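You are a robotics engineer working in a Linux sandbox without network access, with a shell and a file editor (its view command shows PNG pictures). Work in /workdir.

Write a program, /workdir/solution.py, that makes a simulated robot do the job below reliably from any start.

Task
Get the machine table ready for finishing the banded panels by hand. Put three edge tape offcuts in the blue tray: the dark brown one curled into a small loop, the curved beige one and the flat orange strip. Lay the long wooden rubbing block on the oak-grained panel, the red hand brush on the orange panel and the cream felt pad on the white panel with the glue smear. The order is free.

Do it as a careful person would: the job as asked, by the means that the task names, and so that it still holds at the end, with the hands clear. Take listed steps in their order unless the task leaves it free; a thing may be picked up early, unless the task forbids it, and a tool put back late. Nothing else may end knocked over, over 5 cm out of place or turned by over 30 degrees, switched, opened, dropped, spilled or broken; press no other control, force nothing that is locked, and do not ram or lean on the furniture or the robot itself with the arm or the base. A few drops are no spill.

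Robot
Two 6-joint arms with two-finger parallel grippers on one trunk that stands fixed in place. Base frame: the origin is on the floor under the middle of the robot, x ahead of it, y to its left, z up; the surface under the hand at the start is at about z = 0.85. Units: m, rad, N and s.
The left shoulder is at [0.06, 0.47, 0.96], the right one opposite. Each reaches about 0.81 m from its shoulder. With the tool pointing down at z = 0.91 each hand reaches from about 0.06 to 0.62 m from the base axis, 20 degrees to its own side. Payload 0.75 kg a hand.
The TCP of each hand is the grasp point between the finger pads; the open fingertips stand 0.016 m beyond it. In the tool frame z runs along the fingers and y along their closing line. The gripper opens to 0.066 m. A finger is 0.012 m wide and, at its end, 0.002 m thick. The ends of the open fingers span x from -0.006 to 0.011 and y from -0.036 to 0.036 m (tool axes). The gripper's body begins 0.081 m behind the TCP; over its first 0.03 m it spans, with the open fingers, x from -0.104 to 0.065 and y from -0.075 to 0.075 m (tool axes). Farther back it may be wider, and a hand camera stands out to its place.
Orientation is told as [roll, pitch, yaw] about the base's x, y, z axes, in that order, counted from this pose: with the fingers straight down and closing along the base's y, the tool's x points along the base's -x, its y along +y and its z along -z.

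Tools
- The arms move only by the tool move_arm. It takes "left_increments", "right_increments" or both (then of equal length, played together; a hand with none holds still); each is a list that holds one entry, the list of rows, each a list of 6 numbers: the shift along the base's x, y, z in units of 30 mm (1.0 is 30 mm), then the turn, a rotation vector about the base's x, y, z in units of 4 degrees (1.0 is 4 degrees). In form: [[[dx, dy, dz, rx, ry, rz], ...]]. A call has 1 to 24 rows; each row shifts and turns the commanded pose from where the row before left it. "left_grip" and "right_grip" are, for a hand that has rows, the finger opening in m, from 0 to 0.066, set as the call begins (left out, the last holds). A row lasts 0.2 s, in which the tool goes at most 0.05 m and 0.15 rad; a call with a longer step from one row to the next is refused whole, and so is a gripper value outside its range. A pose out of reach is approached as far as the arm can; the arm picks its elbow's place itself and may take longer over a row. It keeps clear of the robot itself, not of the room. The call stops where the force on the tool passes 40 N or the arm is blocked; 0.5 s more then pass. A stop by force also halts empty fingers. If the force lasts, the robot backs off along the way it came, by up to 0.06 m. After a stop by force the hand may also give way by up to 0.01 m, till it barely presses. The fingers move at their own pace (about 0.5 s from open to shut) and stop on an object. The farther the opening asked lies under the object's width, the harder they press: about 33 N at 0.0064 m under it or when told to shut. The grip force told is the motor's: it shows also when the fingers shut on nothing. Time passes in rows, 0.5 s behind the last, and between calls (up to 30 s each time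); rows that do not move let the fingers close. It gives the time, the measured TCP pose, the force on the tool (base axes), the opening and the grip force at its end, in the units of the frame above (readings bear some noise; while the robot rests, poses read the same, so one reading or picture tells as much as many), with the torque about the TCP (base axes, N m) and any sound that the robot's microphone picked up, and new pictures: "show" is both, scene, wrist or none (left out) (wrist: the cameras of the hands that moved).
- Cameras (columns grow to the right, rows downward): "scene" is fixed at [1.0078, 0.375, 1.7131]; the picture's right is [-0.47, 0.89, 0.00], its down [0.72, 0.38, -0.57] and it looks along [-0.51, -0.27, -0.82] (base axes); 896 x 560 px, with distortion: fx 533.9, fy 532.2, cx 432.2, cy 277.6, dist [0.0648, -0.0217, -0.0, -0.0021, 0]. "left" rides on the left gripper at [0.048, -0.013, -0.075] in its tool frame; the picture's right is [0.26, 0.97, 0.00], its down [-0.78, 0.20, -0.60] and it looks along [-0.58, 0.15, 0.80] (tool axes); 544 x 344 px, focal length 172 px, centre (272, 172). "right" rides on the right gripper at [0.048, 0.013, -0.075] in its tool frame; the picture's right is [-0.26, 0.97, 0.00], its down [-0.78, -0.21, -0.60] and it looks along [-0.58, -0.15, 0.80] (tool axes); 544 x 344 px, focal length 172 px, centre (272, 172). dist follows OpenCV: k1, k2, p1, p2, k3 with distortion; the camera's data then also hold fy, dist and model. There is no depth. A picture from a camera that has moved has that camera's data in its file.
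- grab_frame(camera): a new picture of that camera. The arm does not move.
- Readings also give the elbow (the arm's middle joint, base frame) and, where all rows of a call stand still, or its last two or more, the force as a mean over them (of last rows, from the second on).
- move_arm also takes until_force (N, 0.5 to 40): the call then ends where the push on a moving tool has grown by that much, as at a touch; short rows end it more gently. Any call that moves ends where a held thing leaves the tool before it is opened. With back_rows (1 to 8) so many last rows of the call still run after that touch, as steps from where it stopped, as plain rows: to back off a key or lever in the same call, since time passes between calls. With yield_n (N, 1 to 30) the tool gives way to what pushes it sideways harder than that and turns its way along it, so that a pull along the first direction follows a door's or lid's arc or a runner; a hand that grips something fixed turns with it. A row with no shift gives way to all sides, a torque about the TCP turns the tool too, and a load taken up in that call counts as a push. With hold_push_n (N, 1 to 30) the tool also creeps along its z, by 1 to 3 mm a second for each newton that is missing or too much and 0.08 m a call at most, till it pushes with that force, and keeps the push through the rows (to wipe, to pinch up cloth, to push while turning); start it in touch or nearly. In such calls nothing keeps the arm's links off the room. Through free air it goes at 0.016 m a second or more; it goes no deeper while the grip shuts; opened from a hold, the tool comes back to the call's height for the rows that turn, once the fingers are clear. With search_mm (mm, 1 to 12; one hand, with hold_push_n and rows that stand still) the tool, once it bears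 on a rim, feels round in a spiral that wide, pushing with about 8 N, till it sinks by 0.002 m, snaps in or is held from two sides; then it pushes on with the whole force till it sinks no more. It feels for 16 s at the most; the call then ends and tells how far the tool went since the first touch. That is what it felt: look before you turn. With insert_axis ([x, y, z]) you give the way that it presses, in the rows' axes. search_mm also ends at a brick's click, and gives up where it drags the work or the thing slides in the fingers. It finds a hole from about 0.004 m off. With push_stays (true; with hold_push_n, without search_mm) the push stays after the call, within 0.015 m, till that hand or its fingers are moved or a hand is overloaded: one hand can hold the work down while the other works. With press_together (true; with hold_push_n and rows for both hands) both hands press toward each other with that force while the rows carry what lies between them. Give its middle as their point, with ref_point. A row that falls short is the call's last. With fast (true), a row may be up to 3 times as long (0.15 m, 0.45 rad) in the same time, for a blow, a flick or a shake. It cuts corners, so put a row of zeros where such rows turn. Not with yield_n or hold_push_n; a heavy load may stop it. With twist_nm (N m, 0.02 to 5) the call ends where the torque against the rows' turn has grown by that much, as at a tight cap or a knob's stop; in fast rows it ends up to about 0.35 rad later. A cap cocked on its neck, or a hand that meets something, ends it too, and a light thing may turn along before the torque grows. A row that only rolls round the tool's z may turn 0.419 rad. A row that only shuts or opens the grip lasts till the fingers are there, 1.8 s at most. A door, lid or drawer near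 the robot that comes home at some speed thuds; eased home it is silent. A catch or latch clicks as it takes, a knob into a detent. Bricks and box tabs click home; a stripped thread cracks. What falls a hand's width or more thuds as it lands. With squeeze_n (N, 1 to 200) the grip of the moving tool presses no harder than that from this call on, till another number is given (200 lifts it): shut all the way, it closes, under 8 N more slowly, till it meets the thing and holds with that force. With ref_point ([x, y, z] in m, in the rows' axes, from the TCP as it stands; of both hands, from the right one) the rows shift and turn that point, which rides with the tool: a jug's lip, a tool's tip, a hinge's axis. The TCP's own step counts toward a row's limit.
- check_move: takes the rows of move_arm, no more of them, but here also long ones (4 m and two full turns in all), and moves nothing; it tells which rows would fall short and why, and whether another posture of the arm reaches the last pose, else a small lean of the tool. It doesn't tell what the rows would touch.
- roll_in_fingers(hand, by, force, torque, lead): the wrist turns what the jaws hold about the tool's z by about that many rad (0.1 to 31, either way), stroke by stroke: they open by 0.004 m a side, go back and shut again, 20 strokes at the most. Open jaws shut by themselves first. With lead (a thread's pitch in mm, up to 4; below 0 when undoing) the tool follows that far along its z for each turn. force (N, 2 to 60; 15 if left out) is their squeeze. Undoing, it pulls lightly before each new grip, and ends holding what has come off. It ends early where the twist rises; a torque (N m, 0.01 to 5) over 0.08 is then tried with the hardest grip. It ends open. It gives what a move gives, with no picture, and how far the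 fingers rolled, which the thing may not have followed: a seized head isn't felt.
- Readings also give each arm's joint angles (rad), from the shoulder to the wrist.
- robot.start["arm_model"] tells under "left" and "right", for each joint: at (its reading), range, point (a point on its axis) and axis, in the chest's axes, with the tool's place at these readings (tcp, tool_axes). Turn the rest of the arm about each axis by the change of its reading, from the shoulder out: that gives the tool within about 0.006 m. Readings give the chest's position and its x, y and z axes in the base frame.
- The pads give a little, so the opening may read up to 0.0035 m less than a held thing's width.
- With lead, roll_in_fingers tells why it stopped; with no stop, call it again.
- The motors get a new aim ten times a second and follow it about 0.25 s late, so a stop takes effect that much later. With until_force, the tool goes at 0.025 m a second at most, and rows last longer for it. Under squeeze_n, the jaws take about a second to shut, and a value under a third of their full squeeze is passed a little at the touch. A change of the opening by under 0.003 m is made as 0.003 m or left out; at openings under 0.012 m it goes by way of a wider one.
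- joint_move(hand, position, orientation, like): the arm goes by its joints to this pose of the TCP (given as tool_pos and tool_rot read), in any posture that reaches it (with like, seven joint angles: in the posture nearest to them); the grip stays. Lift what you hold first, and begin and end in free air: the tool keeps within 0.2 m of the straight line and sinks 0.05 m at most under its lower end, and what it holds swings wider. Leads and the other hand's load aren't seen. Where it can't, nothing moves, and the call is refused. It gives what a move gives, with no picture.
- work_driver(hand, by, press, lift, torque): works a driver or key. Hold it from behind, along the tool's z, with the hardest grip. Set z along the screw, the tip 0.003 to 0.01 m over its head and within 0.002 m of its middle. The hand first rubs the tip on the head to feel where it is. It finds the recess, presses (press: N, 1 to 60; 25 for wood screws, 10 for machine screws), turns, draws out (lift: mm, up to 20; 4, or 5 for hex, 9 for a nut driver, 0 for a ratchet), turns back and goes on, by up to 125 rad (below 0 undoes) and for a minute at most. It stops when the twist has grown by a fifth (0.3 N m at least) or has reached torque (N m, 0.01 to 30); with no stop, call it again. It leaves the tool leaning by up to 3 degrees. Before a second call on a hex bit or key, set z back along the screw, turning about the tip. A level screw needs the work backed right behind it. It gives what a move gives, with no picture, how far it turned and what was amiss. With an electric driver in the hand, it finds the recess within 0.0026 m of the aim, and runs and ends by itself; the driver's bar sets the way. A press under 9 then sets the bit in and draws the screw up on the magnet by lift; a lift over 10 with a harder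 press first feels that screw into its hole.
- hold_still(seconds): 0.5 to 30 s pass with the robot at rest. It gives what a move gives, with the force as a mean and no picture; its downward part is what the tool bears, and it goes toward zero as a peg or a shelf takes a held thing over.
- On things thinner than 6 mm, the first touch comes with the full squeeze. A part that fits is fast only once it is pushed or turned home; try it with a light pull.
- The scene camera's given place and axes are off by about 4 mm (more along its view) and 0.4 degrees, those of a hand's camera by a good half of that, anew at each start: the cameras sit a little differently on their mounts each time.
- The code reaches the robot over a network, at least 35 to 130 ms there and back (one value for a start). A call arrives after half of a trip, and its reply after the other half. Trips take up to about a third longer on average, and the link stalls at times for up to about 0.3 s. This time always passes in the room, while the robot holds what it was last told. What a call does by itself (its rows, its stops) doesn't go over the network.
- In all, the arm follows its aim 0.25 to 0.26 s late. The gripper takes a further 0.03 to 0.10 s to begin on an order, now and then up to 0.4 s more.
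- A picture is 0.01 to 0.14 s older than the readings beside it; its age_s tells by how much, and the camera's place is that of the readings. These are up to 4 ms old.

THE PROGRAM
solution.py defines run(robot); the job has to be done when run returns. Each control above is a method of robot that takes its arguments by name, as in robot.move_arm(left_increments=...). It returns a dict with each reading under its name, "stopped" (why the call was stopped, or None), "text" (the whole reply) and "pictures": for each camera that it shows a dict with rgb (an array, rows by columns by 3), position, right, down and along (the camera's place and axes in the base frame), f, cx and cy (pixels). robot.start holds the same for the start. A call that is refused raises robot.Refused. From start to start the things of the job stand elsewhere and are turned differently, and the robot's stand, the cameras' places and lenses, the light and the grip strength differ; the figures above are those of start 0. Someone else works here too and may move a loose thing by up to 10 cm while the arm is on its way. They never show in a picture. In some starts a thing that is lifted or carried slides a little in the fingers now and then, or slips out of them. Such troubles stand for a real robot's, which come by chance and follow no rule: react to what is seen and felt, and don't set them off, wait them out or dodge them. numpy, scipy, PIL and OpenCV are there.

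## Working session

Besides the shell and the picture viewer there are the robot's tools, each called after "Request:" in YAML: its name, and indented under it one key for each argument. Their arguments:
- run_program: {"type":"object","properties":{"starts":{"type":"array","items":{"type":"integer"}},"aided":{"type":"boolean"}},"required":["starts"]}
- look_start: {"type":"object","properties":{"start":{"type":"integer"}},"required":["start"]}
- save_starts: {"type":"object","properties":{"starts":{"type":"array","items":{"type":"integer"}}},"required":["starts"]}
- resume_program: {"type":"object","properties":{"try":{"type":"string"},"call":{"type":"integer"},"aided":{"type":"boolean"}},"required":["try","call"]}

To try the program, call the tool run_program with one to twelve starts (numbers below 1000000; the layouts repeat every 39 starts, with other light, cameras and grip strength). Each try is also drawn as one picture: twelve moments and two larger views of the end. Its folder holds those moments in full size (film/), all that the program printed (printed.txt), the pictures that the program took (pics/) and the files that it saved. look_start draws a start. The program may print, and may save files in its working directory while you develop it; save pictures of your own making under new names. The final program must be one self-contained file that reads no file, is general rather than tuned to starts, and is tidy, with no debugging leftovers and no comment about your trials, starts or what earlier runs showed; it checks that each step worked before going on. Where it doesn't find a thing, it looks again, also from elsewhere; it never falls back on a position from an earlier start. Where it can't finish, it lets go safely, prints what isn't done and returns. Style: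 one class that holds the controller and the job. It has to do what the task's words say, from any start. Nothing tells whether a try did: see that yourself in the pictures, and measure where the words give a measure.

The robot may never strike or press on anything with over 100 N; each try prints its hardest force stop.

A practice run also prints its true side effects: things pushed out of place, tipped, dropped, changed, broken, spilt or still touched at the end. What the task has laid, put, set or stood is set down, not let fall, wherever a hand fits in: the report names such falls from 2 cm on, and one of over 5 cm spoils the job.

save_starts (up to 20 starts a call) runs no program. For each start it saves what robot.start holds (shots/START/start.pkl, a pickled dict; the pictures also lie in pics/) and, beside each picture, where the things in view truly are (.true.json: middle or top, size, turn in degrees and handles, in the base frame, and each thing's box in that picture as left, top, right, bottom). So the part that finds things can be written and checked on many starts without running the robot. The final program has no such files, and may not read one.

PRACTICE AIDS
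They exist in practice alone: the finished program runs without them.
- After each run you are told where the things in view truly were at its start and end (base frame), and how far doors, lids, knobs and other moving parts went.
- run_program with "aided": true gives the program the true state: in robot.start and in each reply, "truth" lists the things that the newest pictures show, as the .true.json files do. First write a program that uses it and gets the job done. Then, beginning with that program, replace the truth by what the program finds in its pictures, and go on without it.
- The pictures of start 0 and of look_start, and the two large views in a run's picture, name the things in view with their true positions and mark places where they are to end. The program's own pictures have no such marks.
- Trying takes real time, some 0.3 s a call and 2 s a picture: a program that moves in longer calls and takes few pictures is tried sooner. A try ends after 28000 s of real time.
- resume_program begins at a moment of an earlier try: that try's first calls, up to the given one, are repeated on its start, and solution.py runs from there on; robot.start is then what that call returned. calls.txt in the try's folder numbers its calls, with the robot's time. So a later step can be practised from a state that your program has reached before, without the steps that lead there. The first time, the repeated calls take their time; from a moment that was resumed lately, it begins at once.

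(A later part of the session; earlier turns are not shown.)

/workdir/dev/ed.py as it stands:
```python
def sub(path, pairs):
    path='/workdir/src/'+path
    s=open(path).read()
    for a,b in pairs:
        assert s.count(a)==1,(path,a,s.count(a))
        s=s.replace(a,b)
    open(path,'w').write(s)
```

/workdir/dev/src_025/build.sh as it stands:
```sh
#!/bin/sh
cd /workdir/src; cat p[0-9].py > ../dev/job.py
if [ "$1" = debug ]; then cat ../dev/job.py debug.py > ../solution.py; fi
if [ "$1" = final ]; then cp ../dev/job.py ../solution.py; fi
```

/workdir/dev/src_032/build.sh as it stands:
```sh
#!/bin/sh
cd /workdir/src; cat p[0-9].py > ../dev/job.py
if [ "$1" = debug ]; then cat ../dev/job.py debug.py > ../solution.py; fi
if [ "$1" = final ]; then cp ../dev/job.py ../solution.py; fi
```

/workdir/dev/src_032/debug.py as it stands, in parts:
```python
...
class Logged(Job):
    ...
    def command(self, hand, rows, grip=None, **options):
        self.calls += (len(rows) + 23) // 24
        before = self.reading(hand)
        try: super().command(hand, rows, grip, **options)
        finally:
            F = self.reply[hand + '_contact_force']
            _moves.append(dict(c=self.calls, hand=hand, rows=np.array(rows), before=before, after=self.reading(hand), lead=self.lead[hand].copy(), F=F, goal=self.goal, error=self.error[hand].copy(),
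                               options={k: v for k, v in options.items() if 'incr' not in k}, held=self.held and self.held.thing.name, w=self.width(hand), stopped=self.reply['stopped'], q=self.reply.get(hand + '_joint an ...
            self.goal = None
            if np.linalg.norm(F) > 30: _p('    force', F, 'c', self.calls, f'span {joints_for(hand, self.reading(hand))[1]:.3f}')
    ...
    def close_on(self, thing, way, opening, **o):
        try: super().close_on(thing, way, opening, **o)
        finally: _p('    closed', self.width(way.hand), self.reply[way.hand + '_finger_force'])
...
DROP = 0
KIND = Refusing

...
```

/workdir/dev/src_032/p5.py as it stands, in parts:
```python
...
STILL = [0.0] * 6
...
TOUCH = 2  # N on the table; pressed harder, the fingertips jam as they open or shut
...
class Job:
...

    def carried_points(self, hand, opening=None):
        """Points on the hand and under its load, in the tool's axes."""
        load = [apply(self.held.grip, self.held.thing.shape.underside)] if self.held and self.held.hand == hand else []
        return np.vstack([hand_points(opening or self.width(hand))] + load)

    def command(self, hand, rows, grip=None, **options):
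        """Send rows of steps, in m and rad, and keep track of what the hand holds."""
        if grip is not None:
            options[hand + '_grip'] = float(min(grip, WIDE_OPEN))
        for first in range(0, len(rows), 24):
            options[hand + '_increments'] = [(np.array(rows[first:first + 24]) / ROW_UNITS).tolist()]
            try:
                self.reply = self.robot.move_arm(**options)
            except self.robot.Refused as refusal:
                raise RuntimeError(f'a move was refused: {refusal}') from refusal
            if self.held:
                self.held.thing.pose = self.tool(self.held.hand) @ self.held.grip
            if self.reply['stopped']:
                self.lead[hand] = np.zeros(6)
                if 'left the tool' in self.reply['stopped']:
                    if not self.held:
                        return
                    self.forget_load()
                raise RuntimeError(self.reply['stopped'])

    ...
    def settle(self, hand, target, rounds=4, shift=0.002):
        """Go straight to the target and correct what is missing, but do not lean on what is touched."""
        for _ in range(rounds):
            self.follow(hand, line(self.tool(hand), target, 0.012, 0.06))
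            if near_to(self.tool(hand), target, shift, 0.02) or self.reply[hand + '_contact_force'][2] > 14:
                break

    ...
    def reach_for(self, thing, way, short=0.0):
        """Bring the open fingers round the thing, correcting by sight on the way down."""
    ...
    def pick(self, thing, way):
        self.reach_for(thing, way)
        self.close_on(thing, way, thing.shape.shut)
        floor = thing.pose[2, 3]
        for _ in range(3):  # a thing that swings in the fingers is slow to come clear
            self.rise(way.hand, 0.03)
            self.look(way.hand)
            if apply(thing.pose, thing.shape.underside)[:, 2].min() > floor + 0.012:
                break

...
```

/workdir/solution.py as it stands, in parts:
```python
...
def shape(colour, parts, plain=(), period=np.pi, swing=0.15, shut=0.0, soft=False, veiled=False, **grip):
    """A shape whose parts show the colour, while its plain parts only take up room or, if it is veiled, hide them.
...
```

```bash
cd /workdir/dev && python - <<'E'
from ed import sub
sub('p5.py',[
("""            if self.reply['stopped']:
                self.lead[hand] = np.zeros(6)
                if 'left""","""            if self.reply['stopped'] or 'hold_push_n' in options:
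                self.lead[hand] = np.zeros(6)
            if self.reply['stopped']:
                if 'left"""),
("""        finally:
            self.lead[hand] = np.zeros(6)
            if self.held:""","""        finally:
            if self.held:"""),
("""or self.reply[hand + '_contact_force'][2] > 14:""","""or self.leans(hand):"""),
("""    def carried_points(self, hand, opening=None):""","""    def leans(self, hand):
        \"\"\"Whether the hand bears on something with more force than the joints' friction can feign.\"\"\"
        return self.reply[hand + '_contact_force'][2] > 14

    def carried_points(self, hand, opening=None):"""),
("""        self.reach_for(thing, way)
        self.close_on(thing, way, thing.shape.shut)
""","""        self.reach_for(thing, way)
        easing = {'hold_push_n': TOUCH} if self.leans(way.hand) else {}
        if easing:
            self.command(way.hand, [STILL] * 4, **easing)
        self.close_on(thing, way, thing.shape.shut, **easing)
"""),
])
E
cd /workdir && sed -i 's/^KIND = Refusing/KIND = Logged/' src/debug.py && sh src/build.sh final && diff dev/final_032.py solution.py; awk 'length>120' solution.py; python -c "import solution"; rm -rf __pycache__; sed -n 420,700p solution.py
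```

```text
981a982,985
>     def leans(self, hand):
>         """Whether the hand bears on something with more force than the joints' friction can feign."""
>         return self.reply[hand + '_contact_force'][2] > 14
> 
999c1003
<             if self.reply['stopped']:
---
>             if self.reply['stopped'] or 'hold_push_n' in options:
1000a1005
>             if self.reply['stopped']:
1024c1029
<             if near_to(self.tool(hand), target, shift, 0.02) or self.reply[hand + '_contact_force'][2] > 14:
---
>             if near_to(self.tool(hand), target, shift, 0.02) or self.leans(hand):
1325c1330,1333
<         self.close_on(thing, way, thing.shape.shut)
---
>         easing = {'hold_push_n': TOUCH} if self.leans(way.hand) else {}
>         if easing:
>             self.command(way.hand, [STILL] * 4, **easing)
>         self.close_on(thing, way, thing.shape.shut, **easing)
1379d1386
<             self.lead[hand] = np.zeros(6)
                shown[shown] = ~pierced(blocker, eye, points[shown], 0.97, margin=0.001)
    depth = abs(depth)[edge][shown]
    scale = view.focal[0] / np.linalg.norm(points[shown] - eye, axis=1)  # pixels per metre
    return SimpleNamespace(points=points[shown], outward=outward[shown], depth=depth, scale=scale,
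                           grain=np.maximum(0.001 * scale, 1), weight=0.1 + ramp(depth * scale, 1, 2.5),
                           share=shown.sum() / max(outer.sum(), 1))


def flanks(rim, gap):
    """Points about gap inside and outside the contour."""
    return (rim.points - np.minimum(gap, rim.depth)[:, None] * rim.outward,
            rim.points + np.reshape(gap, (-1, 1)) * rim.outward)


def find_edges(view, thing, rim, span):
    """For each contour point: its pixel, its normal, how far along that the colour ends, and how clearly.

    Distances are counted in grains: a pixel or, from close by, a millimetre.
    """
    pixels = project(view, rim.points)
    along = unit(project(view, rim.points + 1e-4 * np.cross(rim.outward, unit(rim.points - view.pose[:3, 3]))) - pixels)
    normals = along[:, ::-1] * [1, -1]
    normals *= np.sign(np.sum(normals * (project(view, rim.points + 1e-4 * rim.outward) - pixels), axis=1))[:, None]
    steps = np.arange(-span - 3, span + 3.1, 0.5)
    across = pixels[:, None] + steps[:, None] * (rim.grain[:, None] * normals)[:, None]
    like, tint, rgb, clear = (sample(image, across) for image in
                              (view.colours[thing.shape.colour], view.tint, view.rgb, view.clear))
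    at = np.arange(6, len(steps) - 6)
    contrast = edge_contrast(thing, np.max([like[:, at - k] for k in (2, 3, 4)], axis=0),
                             (like[:, at + 2] + like[:, at + 4]) / 2,
                             np.mean([tint[:, at - k] - tint[:, at + k] for k in (2, 4, 6)], axis=0))
    contrast *= np.minimum(clear[:, at - 5], clear[:, at + 5]) > 0.99
    slope = np.linalg.norm(rgb[:, at + 1] - rgb[:, at - 1], axis=2)
    merit = contrast * np.sqrt(np.minimum(slope, 40) + 2) * np.exp(-0.5 * (steps[at] / span) ** 2)
    rows, best = np.arange(len(pixels))[:, None], merit.argmax(axis=1)[:, None]
    near = np.clip(best + np.arange(-3, 4), 0, len(at) - 1)
    weight = np.maximum(slope[rows, near] - 0.6 * slope[rows, near].max(axis=1, keepdims=True), 1e-6)
    shift = (weight * steps[at][near]).sum(axis=1) / weight.sum(axis=1)
    return pixels, normals / rim.grain[:, None], shift, contrast[rows, best][:, 0]


def refine(view, things, blockers, camera_play=(0.0, 0.0), spans=(10, 6, 4, 3, 3)):
    """Move the camera and the things, each within its play, until the contours lie on the colour edges."""
    bodies = [view] + things
    first = [item.pose for item in bodies]
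    plays = [np.diag(np.repeat(camera_play, 3))] + [thing.play for thing in things]
    moves = np.zeros(6 * len(bodies))
    for span in spans:
        rows, shifts, weights = [np.zeros((0, len(moves)))], [[]], [[]]
        for k, thing in enumerate(things, 1):
            rim = contour(view, thing, things + blockers)
            nearness = np.minimum(rim.scale / 1600, 1)
            thing.share, thing.extent, thing.match = rim.share, nearness.sum(), 0.0
            if len(rim.points) < 4:
                continue
            pixels, normals, shift, contrast = find_edges(view, thing, rim, span)
            hits = ramp(contrast, 0.15, 0.7) * ramp(abs(shift), 2.5, 1.0)
            thing.match = np.average(hits, weights=rim.weight * nearness)
            pull = np.stack([np.sum((project(view, rim.points + 1e-5 * axis) - pixels) * normals, axis=1)
                             for axis in np.eye(3)], axis=1) / 1e-5
            row = np.zeros((len(pull), len(moves)))
            row[:, :6] = -np.c_[pull, np.cross(rim.points - view.pose[:3, 3], pull)] @ plays[0]
            row[:, 6 * k:6 * k + 6] = np.c_[pull, np.cross(rim.points - thing.pose[:3, 3], pull)] @ plays[k]
            rows.append(row)
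            shifts.append(shift)
            weights.append(ramp(contrast, 0.2, 0.7) * nearness)
        rows, shifts, weights = np.vstack(rows), np.concatenate(shifts), np.concatenate(weights)
        step = np.zeros(len(moves))
        for tolerance in (span, span / 2, span / 3, span / 4):
            weighed = rows.T * weights / (1 + ((shifts - rows @ step) / tolerance) ** 2) ** 2
            step = np.linalg.solve(weighed @ rows + np.eye(len(moves)), weighed @ shifts - moves)
        moves += step
        for k, item in enumerate(bodies):
            item.pose = nudged(first[k], plays[k] @ moves[6 * k:6 * k + 6])


def aim_camera(view, things, limit):
    """Turn the camera, by no more than limit, to where the things' contours fit its picture best."""
    angles = np.arange(-limit, limit + DEG / 2, DEG)
    spins = combinations(angles, angles, angles[::2])
    turns = Rotation.from_rotvec(spins).as_matrix()
    score = -20 * np.linalg.norm(spins, axis=1)
    for thing in things:
        rim = contour(view, thing, things, 0.01)
        if len(rim.points) >= 4:
            like = cv2.GaussianBlur(view.colours[thing.shape.colour], (0, 0), 2.5)
            sides = [(points - view.pose[:3, 3]) @ view.pose[:3, :3] for points in flanks(rim, 5 / rim.scale)]
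            inner, outer = (sample(like, to_pixels(view, side @ turns), np.nan) for side in sides)
            score += np.nan_to_num(inner - outer) @ rim.scale / view.focal[0]
    view.pose = view.pose @ pose(turns[score.argmax()])


def locate_camera(view, things, camera_play, limit):
    """Fit camera and things to the picture. A wide search only counts where it does clearly better than a close one."""
    best = None
    for spans in ((6, 4, 3, 3), (14, 10, 6, 4, 3, 3)):
        trial = [copy(item) for item in [view] + things]
        if best and limit:
            aim_camera(trial[0], things, limit)
        refine(trial[0], trial[1:], [], camera_play, spans)
        evidence = sum(thing.extent * ramp(thing.match, 0.45, 0.9) for thing in trial[1:])
        if evidence < 5:
            trial[0].pose = view.pose
        if not best or evidence > 1.05 * best[0] + 4:
            best = (evidence, trial)
        if all(thing.match > 0.8 or thing.extent < 4 for thing in trial[1:]):
            break
    for item, fitted in zip([view] + things, best[1]):
        vars(item).update(vars(fitted))


def candidates(view, form, like, floor, near):
    """The few level poses at the floor's height where the shape's contour fits the edges of that map best."""
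    step, tile, pad = np.clip(form.size[1] / 9, 0.003, 0.01), 40, 60
    xs, ys = (np.arange(low - pad * step, high + (pad + tile) * step, step) for low, high in ((0.2, 0.85), (-0.7, 0.7)))
    ground = sample(cv2.GaussianBlur(like, (0, 0), 0.7), project(view, at_height(combinations(xs, ys), floor)))
    windows = np.lib.stride_tricks.sliding_window_view(ground.reshape(len(xs), len(ys)), (tile, tile))
    eye, found = view.pose[:3, 3], []
    for i, j in combinations(*(np.arange(pad, len(axis) - pad - tile, tile) for axis in (xs, ys))):
        middle = np.array([xs[i + tile // 2], ys[j + tile // 2]])
        if windows[i - 10:i + 11:20, j - 10:j + 11:20].sum() < 10:
            continue
        if near is not None and abs(middle - near[:2, 3]).max() > 0.15 + tile * step / 2:
            continue
        for yaw in np.linspace(0, form.period, int(form.period * form.size[0] / 3.5 / step), endpoint=False):
            rim = contour(view, body('', form, flat(*middle, yaw, floor)), spacing=min(form.size[0] / 12, 0.02))
            if len(rim.points) < 4:
                continue
            layers = []
            for points in flanks(rim, 1.2 * step):
                shadows = eye + (points - eye) * ((floor - eye[2]) / (points[:, 2:] - eye[2]))
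                offsets = np.clip(np.round((shadows[:, :2] - middle) / step), -pad, pad).astype(int)
                layers.append(windows[i + offsets[:, 0], j + offsets[:, 1]])
            score = np.tensordot(rim.weight / rim.weight.sum(), layers[0] * (1 - layers[1]), 1)
            di, dj = np.unravel_index(score.argmax(), score.shape)
            found.append((score.max(), flat(xs[i + di], ys[j + dj], yaw, floor)))
    kept = []
    for score, frame in sorted(found, key=lambda entry: -entry[0])[:80]:
        if score > 0.15 and sum(np.linalg.norm(frame[:2, 3] - other[:2, 3]) < 0.04 for other in kept) < 2:
            kept.append(frame)
    return kept[:8]


def belied(thing, witnesses, others):
    """Whether one of these views ought to show the thing well, but does not."""
    for view in witnesses:
        trial = copy(thing)
        trial.play = level_play(0.01, 0.05)
        refine(view, [trial], others, spans=(6, 4, 3))
        if trial.share > 0.4 and trial.extent > 10 and trial.match < 0.25:
            return True
    return False


def search(view, name, others, near=None, thorough=False, witnesses=()):
    """The best fit of the named thing in the view, anywhere or near a pose; None if there is no fair one.

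    A thorough search also tries the supports and the other ways in which the thing can lie.
    Witnesses are other views, which must not belie the fit.
    """
    places = ['tray'] if name == 'strip' else SUPPORTS  # the edges of the orange panel would pass for the strip
    supports = [other for other in others if thorough and name in GOALS and other.name in places]
    fits = []
    for support in [None] + supports:
        claimed = silhouettes(view, [other for other in others if other is not support])
        unclaimed = view.clear * (1 - cv2.dilate(claimed, np.ones((3, 3))))
        floor, around = (TABLE + SUPPORTS[support.name], support.pose) if support else (TABLE, near)
        for form in SHAPES[name] if thorough else SHAPES[name][:1]:
            for frame in candidates(view, form, view.colours[form.colour] * unclaimed, floor, around):
                thing = body(name, form, frame)
                thing.play = level_play(0.02, 0.3)
                refine(view, [thing], others, spans=(6, 4, 3, 3))
                lies = name in SUPPORTS or floor_height(others, thing.pose[None, :3, 3]) == floor
                if lies and (near is None or np.linalg.norm(thing.pose[:2, 3] - near[:2, 3]) < 0.16):
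                    fits.append(thing)
    fair = [thing for thing in fits if merit_of(thing) > 0.62 and not belied(thing, witnesses, others)]
    return max(fair, key=merit_of, default=None)


def merit_of(thing):
    return thing.match * ramp(thing.share, 0.1, 0.7)


# ---------------------------------------------------------------- the arms

SHOULDERS = {'left': np.array([0.06, 0.47, 0.96]), 'right': np.array([0.06, -0.47, 0.96])}
UPPER_ARM, FOREARM, HAND = 0.3059, 0.2999, 0.1997
LONGEST_SPAN = 0.576  # shoulder to wrist; a straighter arm reads wild forces
STICTION = np.array([0.003, 0.014, 0.007, 0.0025, 0.004, 0.002])  # rad that each joint trails its aim
FLAWS = np.array([0.014, 0.005, 0.006, 0.045, 0.027, 0.035, 0.005, 0.005, 0.002])  # the joints' offsets, then the arm's
DRIFT = np.repeat([0.0015, 0.003, 0.002], 3)  # how far these may change from one look to the next
SIGHT = np.repeat([0.0005, 0.002], 3)  # how finely a look tells the tool's place and turn
DOWN = np.diag([-1.0, 1.0, -1.0])
FINGERTIP = np.array([0.0033, 0.0, 0.016])


def joints_for(hand, frames, longest=UPPER_ARM + FOREARM - 0.0005):
    """Waist, shoulder, elbow, forearm roll, wrist bend and wrist roll, and the span from shoulder to wrist.

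    Beyond the longest span, the joints are those for the nearest pose of the same height and orientation.
    """
    along, closing = frames[..., :3, 2], frames[..., :3, 1]
    x, y, z = np.moveaxis(frames[..., :3, 3] - HAND * along - SHOULDERS[hand], -1, 0)
    waist, radius = np.arctan2(y, x), np.hypot(x, y)
    span = np.hypot(radius, z)
    usable = np.clip(span, 0.05, longest)
    radius = np.sqrt(np.maximum(usable ** 2 - z ** 2, 0))
    lean = np.arctan2(radius, z) - np.arccos((UPPER_ARM ** 2 + usable ** 2 - FOREARM ** 2) / (2 * UPPER_ARM * usable))
    bend = np.arccos((usable ** 2 - UPPER_ARM ** 2 - FOREARM ** 2) / (2 * UPPER_ARM * FOREARM))
    level = np.sin(lean + bend)
    forearm = np.stack([level * np.cos(waist), level * np.sin(waist), np.cos(lean + bend)], axis=-1)
    elbow_axis = np.stack([-np.sin(waist), np.cos(waist), 0 * waist], axis=-1)
    wrist_axis = unit(np.cross(forearm, along))

    def angle(start, end, axis):
        return np.arctan2(np.sum(np.cross(start, end) * axis, axis=-1), np.sum(start * end, axis=-1))

    return np.stack([waist, lean, bend, angle(elbow_axis, wrist_axis, forearm), angle(forearm, along, wrist_axis),
                     angle(wrist_axis, closing, along)], axis=-1), span


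def frame_for(hand, joints):
    frame = pose(position=SHOULDERS[hand])
    for angle, axis, length in zip(joints, (2, 1, 1, 2, 1, 2), (0, UPPER_ARM, FOREARM, 0, HAND, 0)):
        frame = frame @ pose(turn(angle * np.eye(3)[axis])) @ pose(position=length * UP)
    return frame


def jacobian(hand, joints):
    """How the tool moves with each joint and with a shift of the whole arm."""
    frame = frame_for(hand, joints)
    steps = [between(frame, frame_for(hand, joints + 1e-5 * axis)) / 1e-5 for axis in np.eye(6)]
    return np.c_[np.transpose(steps), np.eye(6, 3)]


def posture_cost(hand, frames, spare=0.013):
    """How awkward the tool poses, and those a little above them, are for the arm; infinite if out of reach.

    Some reach is kept spare for the gap between the true pose and the read one.
    """
    joints, span = joints_for(hand, raised(frames, 0.04))
    elbow, forearm, wrist, roll = np.moveaxis(joints, -1, 0)[2:]
    limits = np.array([ramp(span + spare, 0.53, 0.591), ramp(elbow, 2.3, 2.6), ramp(abs(forearm), 0.3, 1.5),
                       ramp(wrist, 2.0, 2.13), ramp(wrist, 0.5, 0.25), ramp(abs(roll), 2.3, 2.9)])
    return np.where(limits.max(axis=0) < 1, 1.5 * (np.sum(limits ** 2, axis=0) + limits[0] ** 2), np.inf)


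def tool_pose(x, y, z, yaw, tilt=0.0):
    """The tool with its fingertips at that point, closing across yaw and leaning toward it by tilt."""
    return flat(x, y, yaw, z + 0.008) @ pose(turn([0, -tilt, 0]) @ DOWN) @ pose(position=0.008 * UP - FINGERTIP)


def finger_points(opening):
    """Points on both fingers, in the tool's axes."""
    tip, root = FINGERS[1].solids[0][:4], FINGERS[1].solids[1][4:]
    tip, root = (np.vstack([ring, (ring + np.roll(ring, 1, axis=0))[1::2] / 2]) for ring in (tip, root))
    knuckle = combinations([-0.021, 0.032], [0, 0.01, 0.02, 0.03], [-0.048, -0.06, -0.072])
    points = np.vstack([*np.linspace(tip, root, 8), knuckle]) + (0, opening / 2, 0)
    return np.vstack([points, points * (1, -1, 1)])


PALM_POINTS = np.vstack([combinations(np.linspace(-0.104, 0.065, 13), np.linspace(-0.075, 0.075, 11), [-0.081]),
                         combinations([0.04, 0.05, 0.06], np.linspace(-0.03, 0.03, 7), [-0.07]),  # the camera
                         combinations([-0.1, 0, 0.1], [-0.075, 0, 0.075], [-0.13]),
                         combinations([-0.05, 0.05], [-0.05, 0.05], [-HAND])])


def hand_points(opening):
    return np.vstack([finger_points(opening), PALM_POINTS])


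# ---------------------------------------------------------------- free space

CELL = 0.003
GRID = combinations(np.arange(0.05, 0.95, CELL), np.arange(-0.75, 0.75, CELL)).reshape(300, 500, 2)


def cells(points):
    index = np.round((points[..., :2] - GRID[0, 0]) / CELL).astype(int)
    return np.clip(index[..., 0], 0, GRID.shape[0] - 1), np.clip(index[..., 1], 0, GRID.shape[1] - 1)
```

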